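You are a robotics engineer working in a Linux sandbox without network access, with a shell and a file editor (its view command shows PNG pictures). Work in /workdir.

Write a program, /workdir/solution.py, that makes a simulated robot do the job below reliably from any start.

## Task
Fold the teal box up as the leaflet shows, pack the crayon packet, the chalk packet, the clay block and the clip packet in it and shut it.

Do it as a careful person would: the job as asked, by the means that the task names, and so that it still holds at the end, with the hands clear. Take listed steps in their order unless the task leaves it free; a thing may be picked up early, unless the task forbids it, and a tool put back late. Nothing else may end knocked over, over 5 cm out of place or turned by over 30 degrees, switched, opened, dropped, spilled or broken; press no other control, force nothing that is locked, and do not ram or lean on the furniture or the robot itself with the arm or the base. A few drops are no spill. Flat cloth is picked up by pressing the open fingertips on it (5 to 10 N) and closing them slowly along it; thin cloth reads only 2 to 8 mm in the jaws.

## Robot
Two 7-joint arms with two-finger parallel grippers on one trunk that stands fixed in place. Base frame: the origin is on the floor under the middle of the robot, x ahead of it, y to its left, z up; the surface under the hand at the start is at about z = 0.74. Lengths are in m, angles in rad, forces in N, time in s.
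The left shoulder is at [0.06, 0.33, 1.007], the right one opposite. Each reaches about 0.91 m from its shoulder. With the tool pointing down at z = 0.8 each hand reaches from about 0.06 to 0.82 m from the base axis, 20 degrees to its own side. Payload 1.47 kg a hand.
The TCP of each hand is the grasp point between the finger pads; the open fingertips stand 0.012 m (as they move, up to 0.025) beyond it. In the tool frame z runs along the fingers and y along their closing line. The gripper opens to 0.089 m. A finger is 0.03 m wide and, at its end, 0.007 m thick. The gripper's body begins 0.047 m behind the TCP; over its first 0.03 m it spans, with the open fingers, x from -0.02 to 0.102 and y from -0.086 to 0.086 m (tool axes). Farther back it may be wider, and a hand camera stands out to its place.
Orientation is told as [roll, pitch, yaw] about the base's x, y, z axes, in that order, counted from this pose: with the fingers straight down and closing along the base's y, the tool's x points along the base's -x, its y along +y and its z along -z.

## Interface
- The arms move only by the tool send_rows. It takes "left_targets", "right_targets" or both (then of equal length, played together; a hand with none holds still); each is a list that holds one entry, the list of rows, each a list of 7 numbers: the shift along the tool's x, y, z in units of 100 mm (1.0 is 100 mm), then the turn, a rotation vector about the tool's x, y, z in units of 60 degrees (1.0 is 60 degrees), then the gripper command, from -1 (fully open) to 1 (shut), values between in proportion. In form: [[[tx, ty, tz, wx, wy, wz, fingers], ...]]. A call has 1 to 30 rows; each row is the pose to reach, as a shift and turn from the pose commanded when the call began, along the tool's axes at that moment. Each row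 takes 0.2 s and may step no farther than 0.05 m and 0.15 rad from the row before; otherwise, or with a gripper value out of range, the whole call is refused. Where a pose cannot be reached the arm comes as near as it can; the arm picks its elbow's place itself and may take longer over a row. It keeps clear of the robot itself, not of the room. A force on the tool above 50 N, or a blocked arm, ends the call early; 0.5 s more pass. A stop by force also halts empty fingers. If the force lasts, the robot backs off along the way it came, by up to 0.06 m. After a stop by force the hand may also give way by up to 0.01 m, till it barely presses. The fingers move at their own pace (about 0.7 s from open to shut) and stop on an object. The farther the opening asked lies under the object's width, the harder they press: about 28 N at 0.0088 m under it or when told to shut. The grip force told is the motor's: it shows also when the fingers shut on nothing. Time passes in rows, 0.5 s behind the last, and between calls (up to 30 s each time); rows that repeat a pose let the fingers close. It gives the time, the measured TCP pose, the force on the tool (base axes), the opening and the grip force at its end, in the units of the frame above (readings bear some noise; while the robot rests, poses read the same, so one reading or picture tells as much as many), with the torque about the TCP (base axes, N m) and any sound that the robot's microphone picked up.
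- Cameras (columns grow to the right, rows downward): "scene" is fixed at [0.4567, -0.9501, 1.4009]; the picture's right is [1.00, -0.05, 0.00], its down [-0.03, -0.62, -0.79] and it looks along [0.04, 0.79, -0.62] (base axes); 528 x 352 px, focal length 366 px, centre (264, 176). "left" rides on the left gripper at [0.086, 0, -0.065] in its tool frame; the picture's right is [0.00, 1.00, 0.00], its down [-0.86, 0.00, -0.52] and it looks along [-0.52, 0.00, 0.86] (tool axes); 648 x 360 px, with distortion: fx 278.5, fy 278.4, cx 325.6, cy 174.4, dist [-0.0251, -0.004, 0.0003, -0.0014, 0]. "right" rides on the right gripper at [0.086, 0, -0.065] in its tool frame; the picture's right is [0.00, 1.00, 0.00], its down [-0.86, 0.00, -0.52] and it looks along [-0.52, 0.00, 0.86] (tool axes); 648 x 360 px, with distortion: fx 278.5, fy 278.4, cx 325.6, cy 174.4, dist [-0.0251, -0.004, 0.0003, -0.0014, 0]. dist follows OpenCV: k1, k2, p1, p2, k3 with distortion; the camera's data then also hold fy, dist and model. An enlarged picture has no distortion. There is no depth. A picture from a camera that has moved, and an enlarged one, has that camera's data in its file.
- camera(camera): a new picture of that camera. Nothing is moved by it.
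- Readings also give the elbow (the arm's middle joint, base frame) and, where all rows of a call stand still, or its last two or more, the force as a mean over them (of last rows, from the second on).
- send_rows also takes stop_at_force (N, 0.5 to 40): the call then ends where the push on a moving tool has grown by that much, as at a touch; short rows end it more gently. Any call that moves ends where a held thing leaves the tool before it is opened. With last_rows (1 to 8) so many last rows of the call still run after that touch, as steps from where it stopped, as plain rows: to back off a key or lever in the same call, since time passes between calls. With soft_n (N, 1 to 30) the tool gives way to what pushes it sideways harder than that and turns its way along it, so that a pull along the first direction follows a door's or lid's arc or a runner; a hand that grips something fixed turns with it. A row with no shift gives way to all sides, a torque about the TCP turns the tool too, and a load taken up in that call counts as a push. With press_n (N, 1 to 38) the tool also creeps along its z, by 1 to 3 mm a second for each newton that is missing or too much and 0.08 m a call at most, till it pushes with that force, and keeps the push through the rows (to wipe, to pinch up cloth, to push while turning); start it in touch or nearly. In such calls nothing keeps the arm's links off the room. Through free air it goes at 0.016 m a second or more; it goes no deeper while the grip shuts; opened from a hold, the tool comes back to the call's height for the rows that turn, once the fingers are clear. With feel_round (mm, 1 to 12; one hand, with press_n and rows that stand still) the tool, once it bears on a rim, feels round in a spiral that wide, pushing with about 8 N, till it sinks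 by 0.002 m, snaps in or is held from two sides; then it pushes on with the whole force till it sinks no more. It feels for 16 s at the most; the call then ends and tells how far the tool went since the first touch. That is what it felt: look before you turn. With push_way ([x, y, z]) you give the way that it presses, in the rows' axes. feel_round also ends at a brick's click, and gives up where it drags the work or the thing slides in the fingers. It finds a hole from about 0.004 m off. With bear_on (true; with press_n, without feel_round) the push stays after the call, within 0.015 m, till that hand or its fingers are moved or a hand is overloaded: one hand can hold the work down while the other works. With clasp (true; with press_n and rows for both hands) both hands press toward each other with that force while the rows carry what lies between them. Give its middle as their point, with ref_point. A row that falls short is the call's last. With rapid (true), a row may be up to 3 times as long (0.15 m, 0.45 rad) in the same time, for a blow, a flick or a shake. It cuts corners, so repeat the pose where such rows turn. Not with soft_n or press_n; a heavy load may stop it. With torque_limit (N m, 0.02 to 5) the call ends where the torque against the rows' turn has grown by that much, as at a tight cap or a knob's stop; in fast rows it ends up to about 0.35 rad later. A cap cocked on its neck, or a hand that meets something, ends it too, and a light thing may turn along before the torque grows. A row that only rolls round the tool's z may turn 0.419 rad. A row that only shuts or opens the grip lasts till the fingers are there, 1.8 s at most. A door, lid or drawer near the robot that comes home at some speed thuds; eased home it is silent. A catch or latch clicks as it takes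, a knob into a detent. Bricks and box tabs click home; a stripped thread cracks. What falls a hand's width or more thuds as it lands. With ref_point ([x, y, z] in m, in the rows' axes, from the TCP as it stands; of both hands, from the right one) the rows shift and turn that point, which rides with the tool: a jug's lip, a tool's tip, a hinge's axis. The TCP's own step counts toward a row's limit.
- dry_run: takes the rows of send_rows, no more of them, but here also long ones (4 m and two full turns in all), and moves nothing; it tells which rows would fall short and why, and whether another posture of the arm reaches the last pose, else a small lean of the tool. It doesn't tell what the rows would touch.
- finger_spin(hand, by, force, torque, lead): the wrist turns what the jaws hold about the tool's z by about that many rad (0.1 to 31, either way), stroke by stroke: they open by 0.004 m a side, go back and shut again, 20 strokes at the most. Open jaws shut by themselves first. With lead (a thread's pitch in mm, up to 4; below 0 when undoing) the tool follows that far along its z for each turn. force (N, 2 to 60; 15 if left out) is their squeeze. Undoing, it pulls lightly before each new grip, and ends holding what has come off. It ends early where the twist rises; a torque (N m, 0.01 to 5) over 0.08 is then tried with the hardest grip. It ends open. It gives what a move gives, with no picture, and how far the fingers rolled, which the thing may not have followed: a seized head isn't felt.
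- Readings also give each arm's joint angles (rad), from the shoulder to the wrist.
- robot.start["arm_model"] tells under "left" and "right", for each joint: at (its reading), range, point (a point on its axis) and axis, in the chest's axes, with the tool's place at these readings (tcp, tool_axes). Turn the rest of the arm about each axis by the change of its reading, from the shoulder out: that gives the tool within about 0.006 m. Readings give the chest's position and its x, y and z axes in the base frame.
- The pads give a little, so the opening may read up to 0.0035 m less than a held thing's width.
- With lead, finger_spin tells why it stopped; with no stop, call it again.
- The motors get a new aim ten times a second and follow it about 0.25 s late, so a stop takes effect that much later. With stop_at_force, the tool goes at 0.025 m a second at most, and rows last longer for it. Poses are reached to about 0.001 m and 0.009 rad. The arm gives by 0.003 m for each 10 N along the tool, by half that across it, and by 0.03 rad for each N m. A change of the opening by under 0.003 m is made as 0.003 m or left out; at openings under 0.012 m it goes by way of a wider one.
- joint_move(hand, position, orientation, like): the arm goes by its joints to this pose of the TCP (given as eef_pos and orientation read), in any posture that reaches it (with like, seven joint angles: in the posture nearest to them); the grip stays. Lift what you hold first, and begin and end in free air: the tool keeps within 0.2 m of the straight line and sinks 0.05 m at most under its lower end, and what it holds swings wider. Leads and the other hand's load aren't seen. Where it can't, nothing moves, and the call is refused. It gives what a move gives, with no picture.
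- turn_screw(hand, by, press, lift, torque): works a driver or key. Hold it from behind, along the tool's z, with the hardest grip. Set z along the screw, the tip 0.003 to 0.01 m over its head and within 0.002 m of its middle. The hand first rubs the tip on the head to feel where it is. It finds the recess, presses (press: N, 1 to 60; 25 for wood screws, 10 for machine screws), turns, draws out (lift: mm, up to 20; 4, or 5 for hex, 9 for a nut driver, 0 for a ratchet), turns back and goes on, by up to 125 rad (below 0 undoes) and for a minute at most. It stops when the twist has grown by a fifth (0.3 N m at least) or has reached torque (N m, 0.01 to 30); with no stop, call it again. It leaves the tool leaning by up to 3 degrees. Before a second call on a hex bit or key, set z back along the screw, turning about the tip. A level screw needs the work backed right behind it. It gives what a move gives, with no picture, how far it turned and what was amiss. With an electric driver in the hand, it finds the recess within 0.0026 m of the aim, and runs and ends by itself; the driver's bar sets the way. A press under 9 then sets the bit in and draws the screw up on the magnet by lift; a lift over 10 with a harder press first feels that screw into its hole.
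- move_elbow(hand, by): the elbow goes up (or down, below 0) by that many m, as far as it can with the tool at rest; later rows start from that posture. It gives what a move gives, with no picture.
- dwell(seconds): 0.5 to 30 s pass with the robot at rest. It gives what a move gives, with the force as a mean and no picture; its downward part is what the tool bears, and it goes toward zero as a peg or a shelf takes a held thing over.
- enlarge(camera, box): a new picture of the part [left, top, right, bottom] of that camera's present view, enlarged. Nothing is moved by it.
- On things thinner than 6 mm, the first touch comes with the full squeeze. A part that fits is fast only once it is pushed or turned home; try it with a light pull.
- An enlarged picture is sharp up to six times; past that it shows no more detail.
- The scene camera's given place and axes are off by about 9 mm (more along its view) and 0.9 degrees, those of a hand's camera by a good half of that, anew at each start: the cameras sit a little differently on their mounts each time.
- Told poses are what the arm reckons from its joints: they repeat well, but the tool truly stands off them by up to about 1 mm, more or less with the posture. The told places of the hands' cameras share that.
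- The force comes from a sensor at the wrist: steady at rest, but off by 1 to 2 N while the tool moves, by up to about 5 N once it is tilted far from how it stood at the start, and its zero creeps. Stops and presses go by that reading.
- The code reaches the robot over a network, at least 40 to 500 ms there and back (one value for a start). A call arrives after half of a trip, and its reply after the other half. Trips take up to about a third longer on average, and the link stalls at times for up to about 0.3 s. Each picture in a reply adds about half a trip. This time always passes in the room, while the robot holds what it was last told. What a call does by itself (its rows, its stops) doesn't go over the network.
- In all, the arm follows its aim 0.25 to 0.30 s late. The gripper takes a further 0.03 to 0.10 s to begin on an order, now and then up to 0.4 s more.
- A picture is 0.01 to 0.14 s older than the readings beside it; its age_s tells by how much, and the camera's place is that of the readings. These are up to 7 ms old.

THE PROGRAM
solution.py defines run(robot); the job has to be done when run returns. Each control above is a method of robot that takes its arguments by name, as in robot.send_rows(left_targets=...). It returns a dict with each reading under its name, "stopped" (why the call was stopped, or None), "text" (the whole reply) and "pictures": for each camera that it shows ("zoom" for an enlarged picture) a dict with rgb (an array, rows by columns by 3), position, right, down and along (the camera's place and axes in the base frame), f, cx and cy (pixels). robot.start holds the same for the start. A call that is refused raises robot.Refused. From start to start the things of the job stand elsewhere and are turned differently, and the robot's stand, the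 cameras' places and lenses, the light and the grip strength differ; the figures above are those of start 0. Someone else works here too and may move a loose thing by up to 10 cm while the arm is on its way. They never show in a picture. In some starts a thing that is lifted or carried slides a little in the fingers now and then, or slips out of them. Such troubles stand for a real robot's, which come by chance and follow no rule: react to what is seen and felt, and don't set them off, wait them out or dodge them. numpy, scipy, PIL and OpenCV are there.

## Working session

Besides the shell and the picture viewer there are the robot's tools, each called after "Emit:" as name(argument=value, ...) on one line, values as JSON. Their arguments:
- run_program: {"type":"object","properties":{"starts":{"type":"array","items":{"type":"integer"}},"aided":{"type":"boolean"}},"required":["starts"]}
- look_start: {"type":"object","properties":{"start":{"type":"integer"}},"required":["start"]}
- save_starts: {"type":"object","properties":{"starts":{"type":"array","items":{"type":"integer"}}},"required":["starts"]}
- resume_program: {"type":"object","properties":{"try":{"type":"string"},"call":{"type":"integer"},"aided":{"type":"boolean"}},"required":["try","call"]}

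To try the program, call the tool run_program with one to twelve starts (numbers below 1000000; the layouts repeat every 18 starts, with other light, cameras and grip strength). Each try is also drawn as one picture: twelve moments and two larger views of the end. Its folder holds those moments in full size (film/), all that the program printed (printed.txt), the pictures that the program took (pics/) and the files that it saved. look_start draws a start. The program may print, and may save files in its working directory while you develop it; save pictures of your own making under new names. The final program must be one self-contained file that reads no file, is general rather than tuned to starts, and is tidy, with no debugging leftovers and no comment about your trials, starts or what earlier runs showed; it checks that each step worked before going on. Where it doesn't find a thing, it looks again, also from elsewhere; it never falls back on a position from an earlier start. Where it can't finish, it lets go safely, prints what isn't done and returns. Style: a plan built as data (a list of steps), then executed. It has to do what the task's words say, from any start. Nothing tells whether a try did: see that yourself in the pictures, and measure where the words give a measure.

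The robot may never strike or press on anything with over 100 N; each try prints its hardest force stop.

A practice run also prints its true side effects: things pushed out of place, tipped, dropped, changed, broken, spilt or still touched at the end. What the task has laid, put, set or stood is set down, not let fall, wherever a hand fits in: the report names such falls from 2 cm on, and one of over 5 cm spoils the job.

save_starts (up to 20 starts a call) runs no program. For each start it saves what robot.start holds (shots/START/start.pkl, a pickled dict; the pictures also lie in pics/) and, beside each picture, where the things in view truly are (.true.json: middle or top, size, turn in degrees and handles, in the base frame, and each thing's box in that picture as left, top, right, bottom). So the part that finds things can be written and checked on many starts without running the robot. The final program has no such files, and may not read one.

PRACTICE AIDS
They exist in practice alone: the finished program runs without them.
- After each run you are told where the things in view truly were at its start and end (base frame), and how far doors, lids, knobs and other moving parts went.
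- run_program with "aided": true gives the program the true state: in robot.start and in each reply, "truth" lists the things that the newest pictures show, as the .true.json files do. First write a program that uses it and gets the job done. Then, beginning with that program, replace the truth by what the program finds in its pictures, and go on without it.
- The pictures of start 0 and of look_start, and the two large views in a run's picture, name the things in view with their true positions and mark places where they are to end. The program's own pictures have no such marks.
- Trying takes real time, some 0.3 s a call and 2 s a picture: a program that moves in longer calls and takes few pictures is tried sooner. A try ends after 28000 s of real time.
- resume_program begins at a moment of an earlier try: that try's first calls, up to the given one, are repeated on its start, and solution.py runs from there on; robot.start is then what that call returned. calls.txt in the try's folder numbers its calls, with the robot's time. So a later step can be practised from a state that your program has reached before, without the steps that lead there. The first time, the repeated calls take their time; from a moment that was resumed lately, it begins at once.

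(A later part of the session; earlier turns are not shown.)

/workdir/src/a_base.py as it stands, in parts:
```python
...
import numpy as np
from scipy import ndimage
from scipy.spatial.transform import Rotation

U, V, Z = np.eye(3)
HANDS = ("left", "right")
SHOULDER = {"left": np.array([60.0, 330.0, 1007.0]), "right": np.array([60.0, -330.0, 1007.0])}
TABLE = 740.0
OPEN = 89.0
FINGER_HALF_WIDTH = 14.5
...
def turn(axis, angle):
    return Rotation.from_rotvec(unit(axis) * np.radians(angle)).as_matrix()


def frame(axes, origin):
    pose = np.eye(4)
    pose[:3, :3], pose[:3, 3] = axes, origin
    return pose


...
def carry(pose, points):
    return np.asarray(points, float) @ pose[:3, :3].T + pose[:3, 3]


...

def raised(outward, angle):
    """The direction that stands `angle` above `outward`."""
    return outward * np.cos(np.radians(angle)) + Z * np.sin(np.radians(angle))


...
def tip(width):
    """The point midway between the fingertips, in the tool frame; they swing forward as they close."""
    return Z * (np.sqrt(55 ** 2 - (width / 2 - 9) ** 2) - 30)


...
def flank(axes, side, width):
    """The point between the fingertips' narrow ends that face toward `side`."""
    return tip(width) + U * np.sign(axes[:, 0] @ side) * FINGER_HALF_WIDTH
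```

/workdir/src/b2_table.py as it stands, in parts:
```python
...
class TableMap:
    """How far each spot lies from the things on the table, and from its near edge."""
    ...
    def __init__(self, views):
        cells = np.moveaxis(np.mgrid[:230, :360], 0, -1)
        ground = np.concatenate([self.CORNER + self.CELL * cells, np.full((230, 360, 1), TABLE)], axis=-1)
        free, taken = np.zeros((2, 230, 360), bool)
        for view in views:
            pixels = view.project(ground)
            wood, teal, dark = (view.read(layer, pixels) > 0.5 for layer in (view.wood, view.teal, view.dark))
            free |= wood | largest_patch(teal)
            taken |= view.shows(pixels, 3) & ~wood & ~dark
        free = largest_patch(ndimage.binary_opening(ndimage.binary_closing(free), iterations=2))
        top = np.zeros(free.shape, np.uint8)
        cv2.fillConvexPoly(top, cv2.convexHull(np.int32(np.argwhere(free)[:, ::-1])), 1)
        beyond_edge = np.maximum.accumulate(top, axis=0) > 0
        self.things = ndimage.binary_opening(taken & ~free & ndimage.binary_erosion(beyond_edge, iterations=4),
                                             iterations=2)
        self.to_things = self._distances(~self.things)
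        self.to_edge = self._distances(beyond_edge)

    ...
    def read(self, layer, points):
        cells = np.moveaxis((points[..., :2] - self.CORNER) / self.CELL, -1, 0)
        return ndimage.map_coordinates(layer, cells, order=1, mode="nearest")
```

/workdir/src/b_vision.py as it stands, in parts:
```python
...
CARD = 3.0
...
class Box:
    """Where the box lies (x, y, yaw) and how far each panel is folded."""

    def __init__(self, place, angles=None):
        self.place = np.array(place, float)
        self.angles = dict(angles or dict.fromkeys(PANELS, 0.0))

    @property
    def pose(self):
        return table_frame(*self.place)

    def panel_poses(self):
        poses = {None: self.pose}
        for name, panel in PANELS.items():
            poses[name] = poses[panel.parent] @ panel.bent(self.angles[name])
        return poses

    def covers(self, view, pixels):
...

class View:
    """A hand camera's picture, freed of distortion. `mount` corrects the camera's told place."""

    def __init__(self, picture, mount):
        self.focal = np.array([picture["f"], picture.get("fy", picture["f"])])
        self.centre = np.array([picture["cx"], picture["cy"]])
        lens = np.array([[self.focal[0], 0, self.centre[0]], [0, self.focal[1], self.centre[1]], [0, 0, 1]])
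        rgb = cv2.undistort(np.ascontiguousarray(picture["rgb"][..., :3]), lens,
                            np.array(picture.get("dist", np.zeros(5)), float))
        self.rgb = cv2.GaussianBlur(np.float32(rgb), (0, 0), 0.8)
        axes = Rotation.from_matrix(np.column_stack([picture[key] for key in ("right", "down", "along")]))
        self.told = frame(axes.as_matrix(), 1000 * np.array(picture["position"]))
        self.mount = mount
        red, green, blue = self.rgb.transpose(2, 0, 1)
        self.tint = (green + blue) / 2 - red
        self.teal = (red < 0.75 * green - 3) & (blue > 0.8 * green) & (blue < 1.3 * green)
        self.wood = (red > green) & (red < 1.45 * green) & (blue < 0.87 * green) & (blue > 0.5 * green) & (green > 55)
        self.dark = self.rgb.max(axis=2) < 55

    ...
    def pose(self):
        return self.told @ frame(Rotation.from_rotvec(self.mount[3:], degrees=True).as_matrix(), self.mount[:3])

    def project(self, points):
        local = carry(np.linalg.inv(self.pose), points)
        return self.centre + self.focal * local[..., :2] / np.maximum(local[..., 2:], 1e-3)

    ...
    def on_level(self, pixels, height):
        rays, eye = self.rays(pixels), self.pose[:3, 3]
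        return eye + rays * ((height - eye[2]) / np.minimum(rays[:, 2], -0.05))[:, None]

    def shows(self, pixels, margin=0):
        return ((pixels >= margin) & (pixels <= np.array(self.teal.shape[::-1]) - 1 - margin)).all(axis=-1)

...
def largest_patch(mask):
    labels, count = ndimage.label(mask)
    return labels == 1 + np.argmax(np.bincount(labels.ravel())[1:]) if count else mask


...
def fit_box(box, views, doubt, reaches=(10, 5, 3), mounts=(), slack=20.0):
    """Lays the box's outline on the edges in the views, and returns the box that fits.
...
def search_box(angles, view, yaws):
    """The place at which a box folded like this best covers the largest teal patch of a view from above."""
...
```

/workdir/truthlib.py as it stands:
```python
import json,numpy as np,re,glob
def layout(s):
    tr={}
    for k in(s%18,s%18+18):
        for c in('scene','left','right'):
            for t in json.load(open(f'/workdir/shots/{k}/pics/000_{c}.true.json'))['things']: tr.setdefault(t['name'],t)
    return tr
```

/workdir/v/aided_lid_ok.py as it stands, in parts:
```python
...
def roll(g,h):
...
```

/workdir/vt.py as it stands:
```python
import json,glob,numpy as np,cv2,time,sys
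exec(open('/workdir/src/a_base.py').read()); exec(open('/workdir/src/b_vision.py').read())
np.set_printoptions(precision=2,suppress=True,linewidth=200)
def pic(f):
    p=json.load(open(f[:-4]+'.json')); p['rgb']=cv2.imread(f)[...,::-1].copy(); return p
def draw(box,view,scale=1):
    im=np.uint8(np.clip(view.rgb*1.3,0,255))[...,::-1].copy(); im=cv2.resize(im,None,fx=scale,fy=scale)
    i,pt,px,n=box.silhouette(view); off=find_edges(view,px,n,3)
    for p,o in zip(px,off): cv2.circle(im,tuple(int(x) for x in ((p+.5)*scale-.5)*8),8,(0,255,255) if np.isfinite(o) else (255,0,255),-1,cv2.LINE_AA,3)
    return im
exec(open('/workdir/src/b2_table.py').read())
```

```bash
cd /workdir; f(){ sed -E 's/\(\[0\.[0-9]+, -0\.[0-9]+, 0\.[0-9]+\], [-0-9.]+, [0-9.]+\)//; s/ +/ /g; s/(, | )([lr][bf]e) -?[0-9]+//g' | cut -c1-150; }; cat runs/035_start9/printed.txt | f | head -17; echo; grep -E "^(prised|over|dwelt|back|lifted|off|behind|\('swing|gripped|down)" runs/036_start9/printed.txt | f | head -24; echo; grep -v "^truly\|^{" runs/040_start9/printed.txt | f | head -20; ls runs/03[3-9]*/pics runs/040*/pics | head -40 | tr '\n' ' '
```

```text
ready l [ 0.7 73.7 15.7] w 27.6 F [1. 1. 5.] t=229.7 iw 56, wt 98, fw 90, rs 90, ls 90
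 >> stopped in row 3 (left hand): the held thing left the tool; the commanded pose is now the measured one
('roll', (65, 11, 24, 0)) l [ 0.8 76.6 13.5] w 22.0 F [-1. 5. 5.3] t=234.2 iw 74, fw 89, wt 89, rs 90, ls 90
19.3 [-0.5, 0.13, -0.08]
('roll', (70, 11, 19, 0)) l [ 0.8 76.8 13.5] w 22.0 F [0.7 1. 3.3] t=235.4 iw 74, fw 89, wt 89, rs 90, ls 90
12.0 [-0.36, 0.08, -0.06]
('roll', (76, 11, 13, 0)) l [ 0.7 78.7 13.8] w 18.5 F [ 1.8 -2. 2.2] t=236.7 iw 88, fw 89, wt 80, rs 90, ls 90
25.0 [-0.56, 0.23, -0.03]
('roll', (82, 11, 0, 0)) l [ 0.8 79.5 13.9] w 16.8 F [0.1 1.2 4.8] t=237.8 iw 94, fw 89, wt 76, rs 90, ls 90
27.6 [-0.54, 0.14, 0.0]
('roll', (82, 14, 0, 0)) l [ 0.9 83. 14.1] w 9.1 F [1.3 2.1 1.5] t=239.7 iw 109, fw 90, wt 72, rs 90, ls 90
25.0 [-0.11, 0.02, -0.11]
open l [ 0. 82.4 19.4] w 30.4 F [ 0.1 0.9 -0.5] t=241.6 wt 77, iw 102, fw 90, rs 90, ls 90
end l [ 0.8 82.4 80.2] w 30.4 F [-0.1 0.9 -0.8] t=243.2 wt 78, iw 101, fw 90, rs 90, ls 90
held r [ -1. -42.2 8.7] w 30.8 F [-4.1 -0.9 29.6] t=243.2 wt 78, iw 101, fw 90, rs 90, ls 90
 >> stopped in row 2 (right hand): the held thing left the tool; the commanded pose is now the measured one
unhold r [ -2. -42. 14.4] w 28.7 F [0.2 0.3 0.4] t=245.2 wt 78, iw 101, fw 90, rs 90, ls 90

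prised r [-127. -214.9 26.8] w 46.5 F [-12. 0.4 3.4] t=263.9 rlw 35, ls 89, rs 90, iw 100
over r [ -70.7 -261.6 16.6] w 29.7 F [-1.4 0.4 5.9] t=269.3 rlw 147, ls 89, rs 90, iw 100
dwelt r [ -70.7 -261.7 16.3] w 29.7 F [-1.1 0.4 5.6] t=274.9 rlw 147, ls 89, rs 90, iw 100
back r [-106.6 -262. 73.7] w 29.7 F [ 0.2 -0.1 0. ] t=277.7 rlw 86, ls 89, rs 90, iw 100
prised r [ 123.7 -215.6 33. ] w 44.8 F [8.5 0.3 2.3] t=298.8 llw 44, rlw 86, rs 90, ls 89, iw 100
over r [ 72.6 -262.4 17.4] w 29.7 F [ 1.2 -0.1 4.9] t=304.2 llw 151, rlw 86, rs 90, ls 89, iw 100
dwelt r [ 72.3 -262.4 17. ] w 29.7 F [ 1. -0.1 4.6] t=309.8 llw 152, rlw 86, rs 90, ls 89, iw 100
back r [ 106.6 -261.5 73.9] w 29.7 F [-0.1 0. 0.2] t=312.6 rlw 86, llw 89, rs 90, ls 89, iw 100
prised r [ -0.3 -331.7 31.8] w 45.5 F [-0.9 -9.9 4.3] t=333.9 lf 44, rlw 86, llw 89, rs 90, ls 89, iw 100, wt 80
over r [ 0.8 -273.4 8.8] w 19.6 F [-0.4 -1.1 4.3] t=339.1 lf 171, rlw 86, llw 89, rs 90, ls 89, iw 100, wt 80
dwelt r [ 0.9 -273.3 8.4] w 19.6 F [-0.2 -1.2 4. ] t=347.6 lf 172, rlw 86, llw 89, rs 90, ls 89, iw 100, wt 80
back r [ -0.5 -311.3 75.2] w 19.6 F [0.2 0. 0.3] t=350.9 lf 99, rlw 86, llw 89, rs 90, ls 89, iw 100, wt 80
gripped r [ -0.8 -300.1 18.7] w 3.2 F [-1.4 -2. 1.2] t=365.3 lf 98, iw 100, fw 90, wt 80, rs 90, ls 89, rlw 86, llw 89
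lifted r [ -1.1 -175. 202.5] w 2.8 F [-0.8 0.9 -4.1] t=368.3 lf 68, iw 101, fw 90, wt 78, rs 89, l 17, ls 88, bw 50
back r [ -0.1 -263.8 126. ] w 50.0 F [ 0. -0.2 0.3] t=371.1 iw 101, fw 90, wt 78, lf 86, rs 89, ls 89, l 6, rlw 86
off r [ -0.2 -239.8 166.4] w 50.0 F [ 0. -0.2 0. ] t=372.3 iw 101, fw 90, wt 78, rs 89, ls 89, lf 86, bw 13
behind r [ 0.2 -330.1 32. ] w 50.0 F [ 0.3 -0.3 0.9] t=376.8 iw 101, fw 90, wt 78, lf 86, rs 89, ls 89, l 6
('swing', 47) r [ -0.3 -235.9 126.2] w 50.0 F [ 0.4 -1.3 0.3] t=379.6 lf 86, iw 100, fw 90, wt 78, l 25, rs 88, ls 88, rlw 86, llw 89
('swing', 77) r [ -0.2 -143. 178.1] w 50.4 F [-0.2 -0.9 0.2] t=382.3 lf 86, iw 100, fw 90, wt 79, l 22, rs 89, ls 89, bw 62, rlw 86
('swing', 107) r [ 0. -61.9 177.4] w 50.4 F [ 0.4 -0.7 0.4] t=384.3 iw 100, lf 86, fw 90, wt 79, l 22, rs 89, ls 89, bw 87, rlw 86
('swing', 137) r [ 2.6 -41.7 168.7] w 51.1 F [ -0.8 -12.8 6.6] t=386.9 iw 100, lf 86, l 26, fw 90, wt 79, rs 89, ls 89, bw 90, llw 89
dwelt r [ 2.1 -40.8 168.3] w 51.1 F [ -0.9 -12.6 6.5] t=391.5 iw 100, lf 86, l 26, fw 90, wt 79, rs 89, ls 89, bw 90, llw 89
back r [ -0.3 -254.1 107.9] w 50.0 F [0.2 0.2 0.5] t=397.8 iw 100, fw 90, wt 79, lf 86, l 10, rs 89, ls 89, bw 41
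gripped l [211.6 358.2 12.7] w 52.2 F [-0.2 0.2 -0.4] t=407.9 l 10, rlw 86, bw 41, rs 89, ls 89, fw 90, wt 79

hold l [ 49.3 -194.8 3.4] w 30.4 F [ 1.8 -1.8 7.6] t=255.7, ls 90, rs 90, iw 101
OFF left 0.02757012533075779
hold l [ 47.8 -193.6 2.5] w 31.1 F [ 1.5 -4.5 26.4] t=258.4, ls 89, rs 90, iw 100
at edge r [-140.1 -214.3 0.9] w 44.8 F [-4.3 1.9 5.8] t=261.7, ls 89, rs 90, iw 100
prised r [-127.2 -215. 26.8] w 46.5 F [-12.6 0.8 3.8] t=265.9 rlw 36, ls 89, rs 90, iw 100
let go r [-144.5 -214.1 20.2] w 44.1 F [0.3 0. 0.5] t=267.1 rlw 13, ls 89, rs 90, iw 100
over r [ -68.6 -262.9 11.8] w 29.7 F [-1.1 0.3 5.1] t=271.5 rlw 161, ls 89, rs 90, iw 100
dwelt r [ -68.6 -262.9 11.6] w 29.7 F [-0.8 0.4 4.7] t=277.1 rlw 162, ls 89, rs 90, iw 100
back r [-106.7 -262.7 74.1] w 29.7 F [0.3 0. 0.7] t=280.1 rlw 95, ls 89, rs 90, iw 100
held l [ 48.3 -206.7 9.1] w 30.8 F [ 4.5 -1.9 25. ] t=281.9, rlw 95, ls 89, rs 90, iw 100
 >> stopped in row 3 (left hand): the held thing left the tool; the commanded pose is now the measured one
unhold l [ 44.8 -210.9 14.9] w 28.7 F [ 0.4 1. -0.6] t=284.0, rlw 95, ls 89, rs 90, iw 100
hold l [ -45.4 -195.2 3.3] w 28.7 F [ 0.5 -0.7 9.7] t=288.0 rlw 95, rs 90, ls 89, iw 100
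hold l [ -46. -195. 2.9] w 30.4 F [ 2.8 -3.4 24. ] t=289.8 rlw 95, rs 90, ls 89, iw 100
at edge r [ 141.9 -215. 2.2] w 44.8 F [7.2 0.4 0.2] t=296.2 llw 2, rlw 95, rs 90, ls 89, iw 100
prised r [ 118.5 -215.2 28.3] w 43.7 F [-0.1 0. 0.4] t=300.4 llw 16, rlw 95, rs 90, ls 89, iw 100
let go r [ 145. -214.8 20.1] w 43.7 F [ 0. -0.1 0.2] t=302.4 llw 16, rlw 95, rs 90, ls 89, iw 100
over r [ 72.1 -261.7 13.5] w 30.1 F [1.3 0.5 5. ] t=306.8 llw 157, rlw 95, rs 90, ls 89, iw 100
dwelt r [ 71.3 -261.6 12.8] w 30.1 F [0.9 0.5 4.6] t=312.3 llw 159, rlw 95, rs 90, ls 89, iw 100
back r [ 106.3 -262.2 73.9] w 29.7 F [0.3 0.3 0.3] t=315.3 rlw 95, llw 93, rs 90, ls 89, iw 100
runs/033_start9/pics: 000_left.json 000_left.png 000_right.json 000_right.png 000_scene.json 000_scene.png 001_scene.json 001_scene.png 221_scene.json 221_scene.png  runs/034_start9/pics: 113_left.json 113_left.png  runs/035_start9/pics: 114_left.json 114_left.png 124_left.json 124_left.png 126_left.json 126_left.png  runs/036_start9/pics: 133_left.json 133_left.png 204_scene.json 204_scene.png 214_scene.json 214_scene.png 224_scene.json 224_scene.png 234_scene.json 234_scene.png 266_scene.json 266_scene.png  runs/037_start9/pics: 248_left.json 
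```

```bash
cd /workdir; python3 - <<'E'
s=open('src/a_base.py').read()
s=s.replace("from scipy import ndimage\n","from scipy import ndimage\nfrom scipy.optimize import least_squares\n")
s=s.replace("return tip(width) + U * np.sign(axes[:, 0] @ side) * FINGER_HALF_WIDTH","return tip(width) + U * np.sign(round(axes[:, 0] @ side, 3)) * FINGER_HALF_WIDTH")
s=s.replace('HANDS = ("left", "right")\n','HANDS = ("left", "right")\nOTHER = {"left": "right", "right": "left"}\n')
s=s.replace('''def raised(''','''def wrapped(angle, period=360):
    return (angle + period / 2) % period - period / 2


def raised(''')
open('src/a_base.py','w').write(s)
s=open('src/b_vision.py').read()
a=s.index('        red, green, blue = self.rgb.transpose'); b=s.index('    @property\n    def pose(self):\n        return self.told')
s=s[:a]+'''        if self._wood().sum() > 5000:
            gain = WOOD / np.median(self.rgb[self._wood()], axis=0)
            self.rgb *= gain / gain[1]
        red, green, blue = self.rgb.transpose(2, 0, 1)
        self.tint = (green + blue) / 2 - red
        self.teal = (red < 0.75 * green - 3) & (blue > 0.8 * green) & (blue < 1.3 * green)
        self.wood = self._wood()
        self.dark = self.rgb.max(axis=2) < 55

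    def _wood(self):
        red, green, blue = self.rgb.transpose(2, 0, 1)
        return (red > green) & (red < 1.45 * green) & (blue < 0.87 * green) & (blue > 0.5 * green) & (green > 45)

'''+s[b:]
s=s.replace('''class View:''','''WOOD = np.array([140.0, 120.0, 88.0])


class View:''')
open('src/b_vision.py','w').write(s)
s=open('src/b2_table.py').read()
s+='''
    def trouble(self, places, room, reached):
        """By how many mm a box at these places lacks `room`, table under it, or the left arm's reach."""
        def laid(points):
            spots = (places[:, :1] + 1j * places[:, 1:2]
                     + np.exp(1j * np.radians(places[:, 2:])) * (np.asarray(points, float) @ [1, 1j]))
            return np.stack([spots.real, spots.imag], axis=-1)

        outline = np.concatenate([np.linspace(a, b, 9) for a, b in zip(room, room[1:])])
        crowded = -self.read(self.to_things, laid(np.concatenate([outline, outline * [-1, 1]]))).min(axis=1)
        overhang = -self.read(self.to_edge, laid([(-125, 140), (-125, -300)])).min(axis=1)
        spots = np.array(reached, float)
        far = (np.linalg.norm(laid(spots[:, :2]) - SHOULDER["left"][:2], axis=-1) - spots[:, 2]).max(axis=1)
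        askew = 2 * (np.abs(wrapped(places[:, 2])) - 8)
        return np.maximum([2 * crowded, overhang, far, askew], 0).sum(axis=0)

    def best_place(self, room, reached):
        places = np.mgrid[400:571:5, -330:-69:5, -8:9:4].reshape(3, -1).T.astype(float)
        margin = np.array(room) + 6 * np.sign(room)
        unease = (((places - (455, -110, 0)) / (30, 60, 5)) ** 2).sum(axis=1)
        return places[np.argmin(self.trouble(places, room, reached) + 0.5 * self.trouble(places, margin, reached) + unease)]


Packet = namedtuple("Packet", "size hue hue_span pale slot")
PACKETS = {
    "crayon packet": Packet((90, 52, 16), 50, 8, 0.42, (-37, 31)),
    "chalk packet": Packet((82, 44, 20), 225, 20, 0.22, (-42, -38)),
    "clay block": Packet((75, 40, 18), 0, 14, 0.22, (43, -38)),
    "clip packet": Packet((60, 40, 18), 125, 24, 0.2, (48, 31)),
}
BOARD = 9.0
Sighting = namedtuple("Sighting", "foot yaw miss")


def packet_patch(view, packet, level):
    """The pixels of a packet's colour that lie together."""
    hue, saturation, value = cv2.cvtColor(view.rgb / 255, cv2.COLOR_RGB2HSV).transpose(2, 0, 1)
    coloured = (np.abs(wrapped(hue - packet.hue)) < packet.hue_span) & (saturation * value > 0.05)
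    seeds = ndimage.binary_opening(coloured & (saturation > packet.pale + 0.1), iterations=2)
    pixels = np.argwhere(seeds)[:, ::-1]
    ground = view.on_level(pixels, level + packet.size[2])
    on_table = np.linalg.norm(ground[:, :2] - (550, 0), axis=1) < 520
    seeds[pixels[~on_table, 1], pixels[~on_table, 0]] = False
    if not seeds.any():
        return seeds
    middle = view.on_level(np.argwhere(largest_patch(seeds))[:, ::-1], level + packet.size[2]).mean(axis=0)
    apart = np.linalg.norm(ground - middle, axis=1) > packet.size[0]
    seeds[pixels[apart, 1], pixels[apart, 0]] = False
    return ndimage.binary_dilation(seeds, iterations=12,
                                   mask=ndimage.binary_opening(coloured & (saturation > packet.pale)))


def sight_packet(view, packet, level=None):
    """Fits the packet's outline to its colour. Gives the middle of its underside and its turn, or None."""
    patch = packet_patch(view, packet, level or TABLE + BOARD)
    if patch.sum() < 120:
        return None
    if level is None:
        ring = ndimage.binary_dilation(patch, iterations=8) & ~ndimage.binary_dilation(patch, iterations=4)
        level = TABLE + (CARD if view.teal[ring].mean() > 0.4 else 0 if view.wood[ring].mean() > 0.55 else BOARD)
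    rim = np.argwhere(patch & ~ndimage.binary_erosion(patch))[:, ::-1].astype(float)

    def beyond(points, corners):
        hull = cv2.convexHull(np.float32(corners))[:, 0]
        order = cv2.convexHull(np.float32(corners), returnPoints=False)[:, 0] if len(hull) > 2 else [0, 1, 2]
        hull = np.asarray(corners)[order]
        normals = (np.roll(hull, -1, axis=0) - hull) @ [[0, -1], [1, 0]]
        normals /= np.linalg.norm(normals, axis=1, keepdims=True) + 1e-9
        return (points @ normals.T - (hull * normals).sum(axis=1)).max(axis=1)

    rim = rim[(beyond(rim, rim) > -1.5) & view.shows(rim, 4)]
    if len(rim) < 30:
        return None
    block = (np.mgrid[:2, :2, :2].reshape(3, -1).T - (0.5, 0.5, 0)) * packet.size

    def misses(values):
        x, y, yaw, swell = values
        corners = view.project(carry(frame(turn(Z, yaw), (x, y, level)), block))
        return np.append(beyond(rim, corners) - swell, 3 * swell)

    middle, _, angle = cv2.minAreaRect(np.float32(view.on_level(rim, level + 0.7 * packet.size[2])[:, :2]))
    fit = min((least_squares(misses, [*middle, angle + quarter, 0], loss="soft_l1", f_scale=0.7, diff_step=1e-5)
               for quarter in (0, 90)), key=lambda result: result.cost)
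    miss = np.percentile(np.abs(fit.fun), 75) + max(0, abs(fit.x[3]) - 1.5)
    return Sighting(np.append(fit.x[:2], level), fit.x[2], miss)
'''
open('src/b2_table.py','w').write(s)
E
cat > t5.py <<'E'
from vt import *
from truthlib import layout
import pickle
for s in (1,3,11,13,15,8):
    M={h:np.zeros(6) for h in HANDS}
    fs=[f for f in sorted(glob.glob(f'runs/041_start{s}/pics/*.png')) if 'scene' not in f and '000_' not in f]
    vs=[View(pic(f),M['left' if 'left' in f else 'right']) for f in fs]
    b=fit_box(search_box(None,vs[1],range(0,360,15)),[vs[1]],{},reaches=(25,12,6,3),slack=50)
    for h in('right','left'): b=fit_box(b,[v for v in vs if v.mount is M[h]],{},reaches=(20,10,5,3,3),mounts=[M[h]])
    tr=layout(s); out=''
    for n,p in PACKETS.items():
        g=sight_packet(vs[0],p); t=tr[n]
        out+=' | None' if g is None else ' | %s %.1f m%.1f'%((g.foot-np.array(t['centre'])*1000+[0,0,p.size[2]/2]).round(1),wrapped(g.yaw-t['yaw']-90,180),g.miss)
    m=TableMap(vs[:2]); room=[(0,234),(115,234),(195,150),(195,-150),(155,-290),(95,-361),(0,-361)]; t=time.time()
    pl=m.best_place(room,[(0,50,690)])
    print(s,out,'\n    ',b.place,m.trouble(b.place[None],room,[(0,50,690)]),pl,m.trouble(pl[None],room,[(0,50,690)]),'%.1f'%(time.time()-t))
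E=[]
for s in range(36):
    st=pickle.load(open(f'shots/{s}/start.pkl','rb')); v=View(st['pictures']['left'],np.zeros(6)); tr=layout(s); e=[]
    for n,p in PACKETS.items():
        g=sight_packet(v,p); t=tr[n]
        e.append([np.nan]*5 if g is None else [*(g.foot-np.array(t['centre'])*1000+[0,0,p.size[2]/2]),wrapped(g.yaw-t['yaw']-90,180),g.miss])
    e=np.array(e); e[:,:2]-=np.nanmedian(e[:,:2],0)
    if not (np.abs(e)<[2.5,2.5,1,3,1.3]).all(): print(s,e.round(1).tolist())
E
python3 t5.py 2>&1 | cut -c1-220
```

```text
1  | [ 5.5  1.9 -9. ] 0.1 m0.9 | [ 7.9 31.3 -9. ] 89.3 m6.8 | [ 5.4 -3.1 -9. ] 0.2 m0.4 | None 
     [ 494.86 -275.49   28.11] [46.16] [ 455. -100.    0.] [0.] 0.1
3  | [ 7.1 -6.1 -9. ] -0.9 m1.1 | [ 7.6 -3.7 -9. ] -0.0 m0.5 | [ 2.4 -4.3 -9. ] -0.8 m0.6 | None 
     [ 458.15 -299.62  327.73] [119.62] [465. -95.   4.] [0.] 0.1
11  | [1.1 0.8 0. ] -0.0 m0.6 | [ 0.5 -2.4  0. ] 1.0 m1.3 | [ 1.6 -0.1  0. ] 0.1 m0.4 | [9.5 5.6 0. ] -1.6 m6.5 
     [ 489.84 -274.55   -0.41] [82.65] [470. -70.  -8.] [6.18] 0.1
13  | [ 6.2 -4.  -9. ] -0.2 m0.7 | [ 4.8 -1.6 -9. ] 0.1 m0.4 | [ 1.6 -4.3 -9. ] -0.5 m0.5 | [ 215.3 -364.3   -9. ] 81.5 m9.9 
     [ 571.68 -252.78   11.22] [49.14] [ 545. -155.    4.] [0.] 0.1
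15  | [0.1 0.1 0. ] -0.5 m0.4 | [-0.5  0.1  0. ] -0.6 m0.3 | [0.3 0.2 0. ] -0.6 m0.3 | [0.  0.3 0. ] -0.7 m0.4 
     [ 419.44 -173.33   -4.17] [0.] [ 450. -105.    0.] [0.] 0.1
8  | [1.4 2.3 0. ] -0.4 m0.4 | [1.  2.8 0. ] -0.4 m0.5 | [0.  1.2 0. ] -0.0 m0.7 | [0.4 1.6 0. ] 0.1 m0.5 
     [ 393.38 -170.89    8.03] [50.59] [ 400. -135.    0.] [46.] 0.1
1 [[1.6, 3.5, 0.0, 0.7, 0.6], [-3.9, 2.2, 0.0, 0.9, 0.9], [2.0, -2.2, 0.0, 1.4, 0.6], [-1.6, -2.3, 0.0, 1.5, 0.6]]
3 [[3.5, -1.2, 0.0, 0.3, 0.4], [2.6, 1.4, 0.0, 0.1, 0.5], [-2.8, -1.3, 0.0, 0.2, 0.4], [-2.6, 1.2, 0.0, 0.2, 0.4]]
7 [[0.4, 0.0, 0.0, -0.5, 0.6], [0.0, 1.1, 0.0, -0.4, 0.4], [-1.0, -0.6, 0.0, -0.5, 0.3], [nan, nan, nan, nan, nan]]
8 [[1.4, 0.0, 0.0, -0.3, 0.4], [0.0, 1.6, 0.0, -0.3, 0.5], [-1.0, -1.9, 0.0, 0.2, 0.5], [nan, nan, nan, nan, nan]]
11 [[0.6, 1.0, 0.0, 0.1, 0.4], [0.2, -0.6, 0.0, 0.4, 1.4], [-0.9, 0.3, 0.0, 0.4, 0.4], [-0.2, -0.3, 0.0, -0.2, 1.1]]
18 [[-0.4, 0.4, 0.0, -0.4, 0.6], [0.9, -0.6, 0.0, -0.2, 0.6], [0.4, 0.3, 0.0, 0.1, 0.4], [-20.4, -0.3, 0.0, 83.8, 5.8]]
21 [[0.2, -0.3, 0.0, -0.3, 0.6], [0.4, -0.4, 0.0, -1.2, 0.8], [-2.5, 0.4, 0.0, -0.3, 0.5], [-0.2, 0.3, 0.0, -1.9, 0.8]]
23 [[-1.1, -0.5, 0.0, -0.2, 0.5], [-0.8, 0.1, 0.0, 0.1, 0.7], [0.8, 0.5, 0.0, -0.2, 0.4], [3.1, -0.1, 0.0, -1.4, 0.5]]
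26 [[1.5, 0.0, 0.0, -1.0, 0.5], [0.0, 0.6, 0.0, -0.7, 0.4], [-1.7, -1.3, 0.0, -0.4, 0.3], [nan, nan, nan, nan, nan]]
```

```bash
cd /workdir; cat > t6.py <<'E'
from vt import *
rows=[]
for s in (1,11,13):
    fs=[f for f in sorted(glob.glob(f'runs/041_start{s}/pics/*.png')) if 'scene' not in f and '000_' not in f]
    vs=[View(pic(f),np.zeros(6)) for f in fs[:2]]; v=vs[0]
    im=np.uint8(np.clip(v.rgb*1.2,0,255))[...,::-1].copy(); k=im.copy(); k[v.wood]=(0,120,255)
    for p in PACKETS.values(): k[packet_patch(v,p,749)]=(255,0,255)
    m=TableMap(vs); mp=np.zeros((230,360,3),np.uint8); mp[m.to_edge>0]=(90,140,180); mp[m.things]=255
    rows.append(np.hstack([im,k,cv2.resize(mp[::-1,::-1].copy(),(563,360))]))
cv2.imwrite('v/a.png',np.vstack(rows))
E
python3 t6.py
```

```text
(no output)
```

View /workdir/v/a.png

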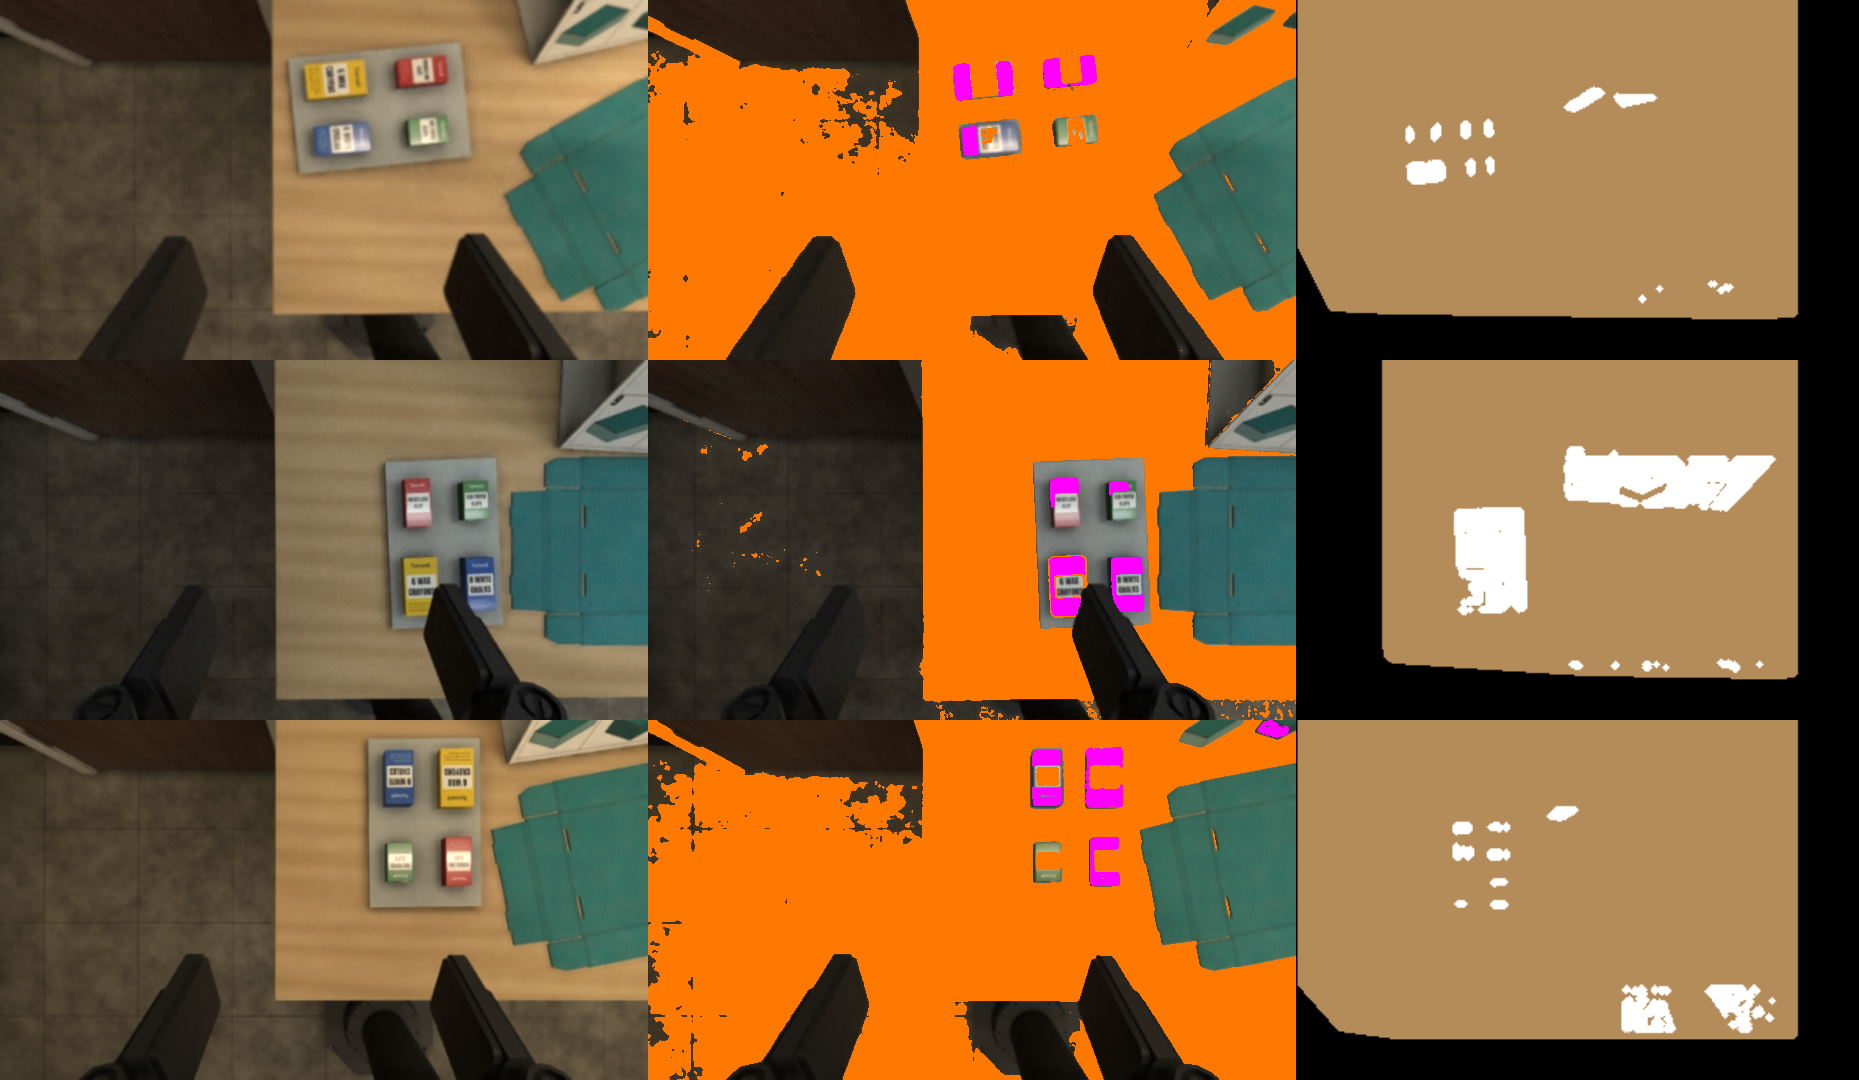

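```bash
cd /workdir; python3 - <<'E'
s=open('src/b_vision.py').read()
a=s.index('        if self._wood().sum() > 5000'); b=s.index('    @property\n    def pose(self):\n        return self.told')
s=s[:a]+'''        brown = self.rgb[self._brown()]
        if len(brown) > 4000 and np.percentile(brown[:, 1], 95) > 80:
            self.rgb *= WOOD / np.median(brown[brown[:, 1] > 0.75 * np.percentile(brown[:, 1], 95)], axis=0)
        red, green, blue = self.rgb.transpose(2, 0, 1)
        self.tint = (green + blue) / 2 - red
        self.teal = (red < 0.75 * green - 3) & (blue > 0.8 * green) & (blue < 1.3 * green)
        self.wood = self._brown()
        self.dark = self.rgb.max(axis=2) < 55

    def _brown(self):
        red, green, blue = self.rgb.transpose(2, 0, 1)
        return (red > green) & (red < 1.45 * green) & (blue < 0.85 * green) & (blue > 0.5 * green) & (green > 45)

'''+s[b:]
open('src/b_vision.py','w').write(s)
s=open('src/b2_table.py').read()
s=s.replace('''            wood, teal, dark = (view.read(layer, pixels) > 0.5 for layer in (view.wood, view.teal, view.dark))
''','''            lit_wood = view.wood & (view.rgb[..., 1] > 0.65 * WOOD[1])
            wood, teal, dark = (view.read(layer, pixels) > 0.5 for layer in (lit_wood, view.teal, view.dark))
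''')
s=s.replace('''        crowded = -self.read(self.to_things, laid(np.concatenate([outline, outline * [-1, 1]]))).min(axis=1)
''','''        probes = np.concatenate([outline * (sign * part, part) for sign in (1, -1) for part in (1, 0.6)])
        crowded = -self.read(self.to_things, laid(probes)).min(axis=1)
''').replace('np.mgrid[400:571:5','np.mgrid[350:571:5')
open('src/b2_table.py','w').write(s)
E
python3 t5.py 2>&1 | cut -c1-220;  sed -i 's/(1,11,13)/(1,8,13)/' t6.py; python3 t6.py
```

```text
1  | [2.5 2.2 0. ] 0.2 m0.7 | [1.  1.7 0. ] -0.2 m0.4 | [1.7 0.3 0. ] 0.3 m0.4 | None 
     [ 494.84 -275.53   28.09] [46.14] [ 455. -245.    0.] [0.] 0.2
3  | [ 2.6 -1.   0. ] 0.0 m0.4 | [ 3.2 -1.3  0. ] -0.1 m0.5 | [ 1.4 -0.5  0. ] -0.4 m0.5 | None 
     [ 458.18 -299.63  327.75] [149.79] [ 435. -205.   -4.] [0.] 0.2
11  | [1.1 0.8 0. ] 0.0 m0.6 | [ 0.3 -1.7  0. ] 0.8 m1.1 | [1.6 0.4 0. ] -1.0 m0.3 | [8.3 4.8 0. ] 2.8 m4.9 
     [ 489.84 -274.55   -0.4 ] [82.65] [ 430. -300.    0.] [0.] 0.2
13  | [0.7 1.4 0. ] -0.8 m0.1 | [1. 1. 0.] -0.1 m0.3 | [0.4 0.7 0. ] -0.7 m0.5 | None 
     [ 571.61 -252.83   11.19] [94.38] [ 475. -270.    0.] [0.] 0.2
15  | [0.1 0.1 0. ] -0.4 m0.4 | [-0.5  0.1  0. ] -0.5 m0.3 | [0.4 0.3 0. ] -0.5 m0.4 | [0.  0.1 0. ] -0.6 m0.3 
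     [ 419.45 -173.32   -4.17] [0.] [ 450. -100.    0.] [0.] 0.2
8  | [1.4 2.3 0. ] -0.4 m0.4 | [1.  2.8 0. ] -0.4 m0.5 | [0.  1.2 0. ] -0.0 m0.7 | [0.4 1.6 0. ] 0.1 m0.5 
     [ 393.37 -170.88    8.03] [50.86] [ 370. -180.    0.] [0.] 0.2
1 [[1.8, 3.4, 0.0, 0.7, 0.6], [-3.6, 2.2, 0.0, 1.0, 0.8], [2.2, -2.3, 0.0, 1.8, 0.6], [-1.8, -2.2, 0.0, 0.9, 0.5]]
3 [[3.4, -1.1, 0.0, 0.3, 0.4], [2.4, 1.4, 0.0, 0.1, 0.5], [-2.9, -1.3, 0.0, 0.4, 0.4], [-2.4, 1.1, 0.0, 0.1, 0.5]]
7 [[0.3, 0.0, 0.0, -0.5, 0.6], [0.0, 1.0, 0.0, -0.4, 0.4], [-1.1, -0.6, 0.0, -0.5, 0.3], [nan, nan, nan, nan, nan]]
8 [[1.4, 0.0, 0.0, -0.4, 0.4], [0.0, 1.7, 0.0, -0.4, 0.5], [-1.2, -1.9, 0.0, 0.5, 0.5], [nan, nan, nan, nan, nan]]
18 [[-0.3, 0.1, 0.0, -0.2, 0.6], [0.7, -0.9, 0.0, -0.2, 0.6], [0.3, -0.1, 0.0, 0.2, 0.4], [-19.3, 0.5, 0.0, 78.1, 5.6]]
21 [[0.2, -0.2, 0.0, -0.2, 0.6], [0.5, -0.5, 0.0, -1.1, 0.8], [-2.6, 0.4, 0.0, -0.2, 0.5], [-0.2, 0.2, 0.0, -2.0, 0.9]]
23 [[-1.1, -0.4, 0.0, -0.2, 0.5], [-0.7, 0.0, 0.0, 0.1, 0.7], [0.7, 0.5, 0.0, -0.2, 0.4], [3.3, -0.0, 0.0, -1.5, 0.5]]
26 [[1.4, -0.4, 0.0, -0.2, 0.9], [-0.7, 0.0, 0.0, -0.8, 0.3], [0.0, 22.4, 0.0, -89.8, 0.3], [nan, nan, nan, nan, nan]]
```

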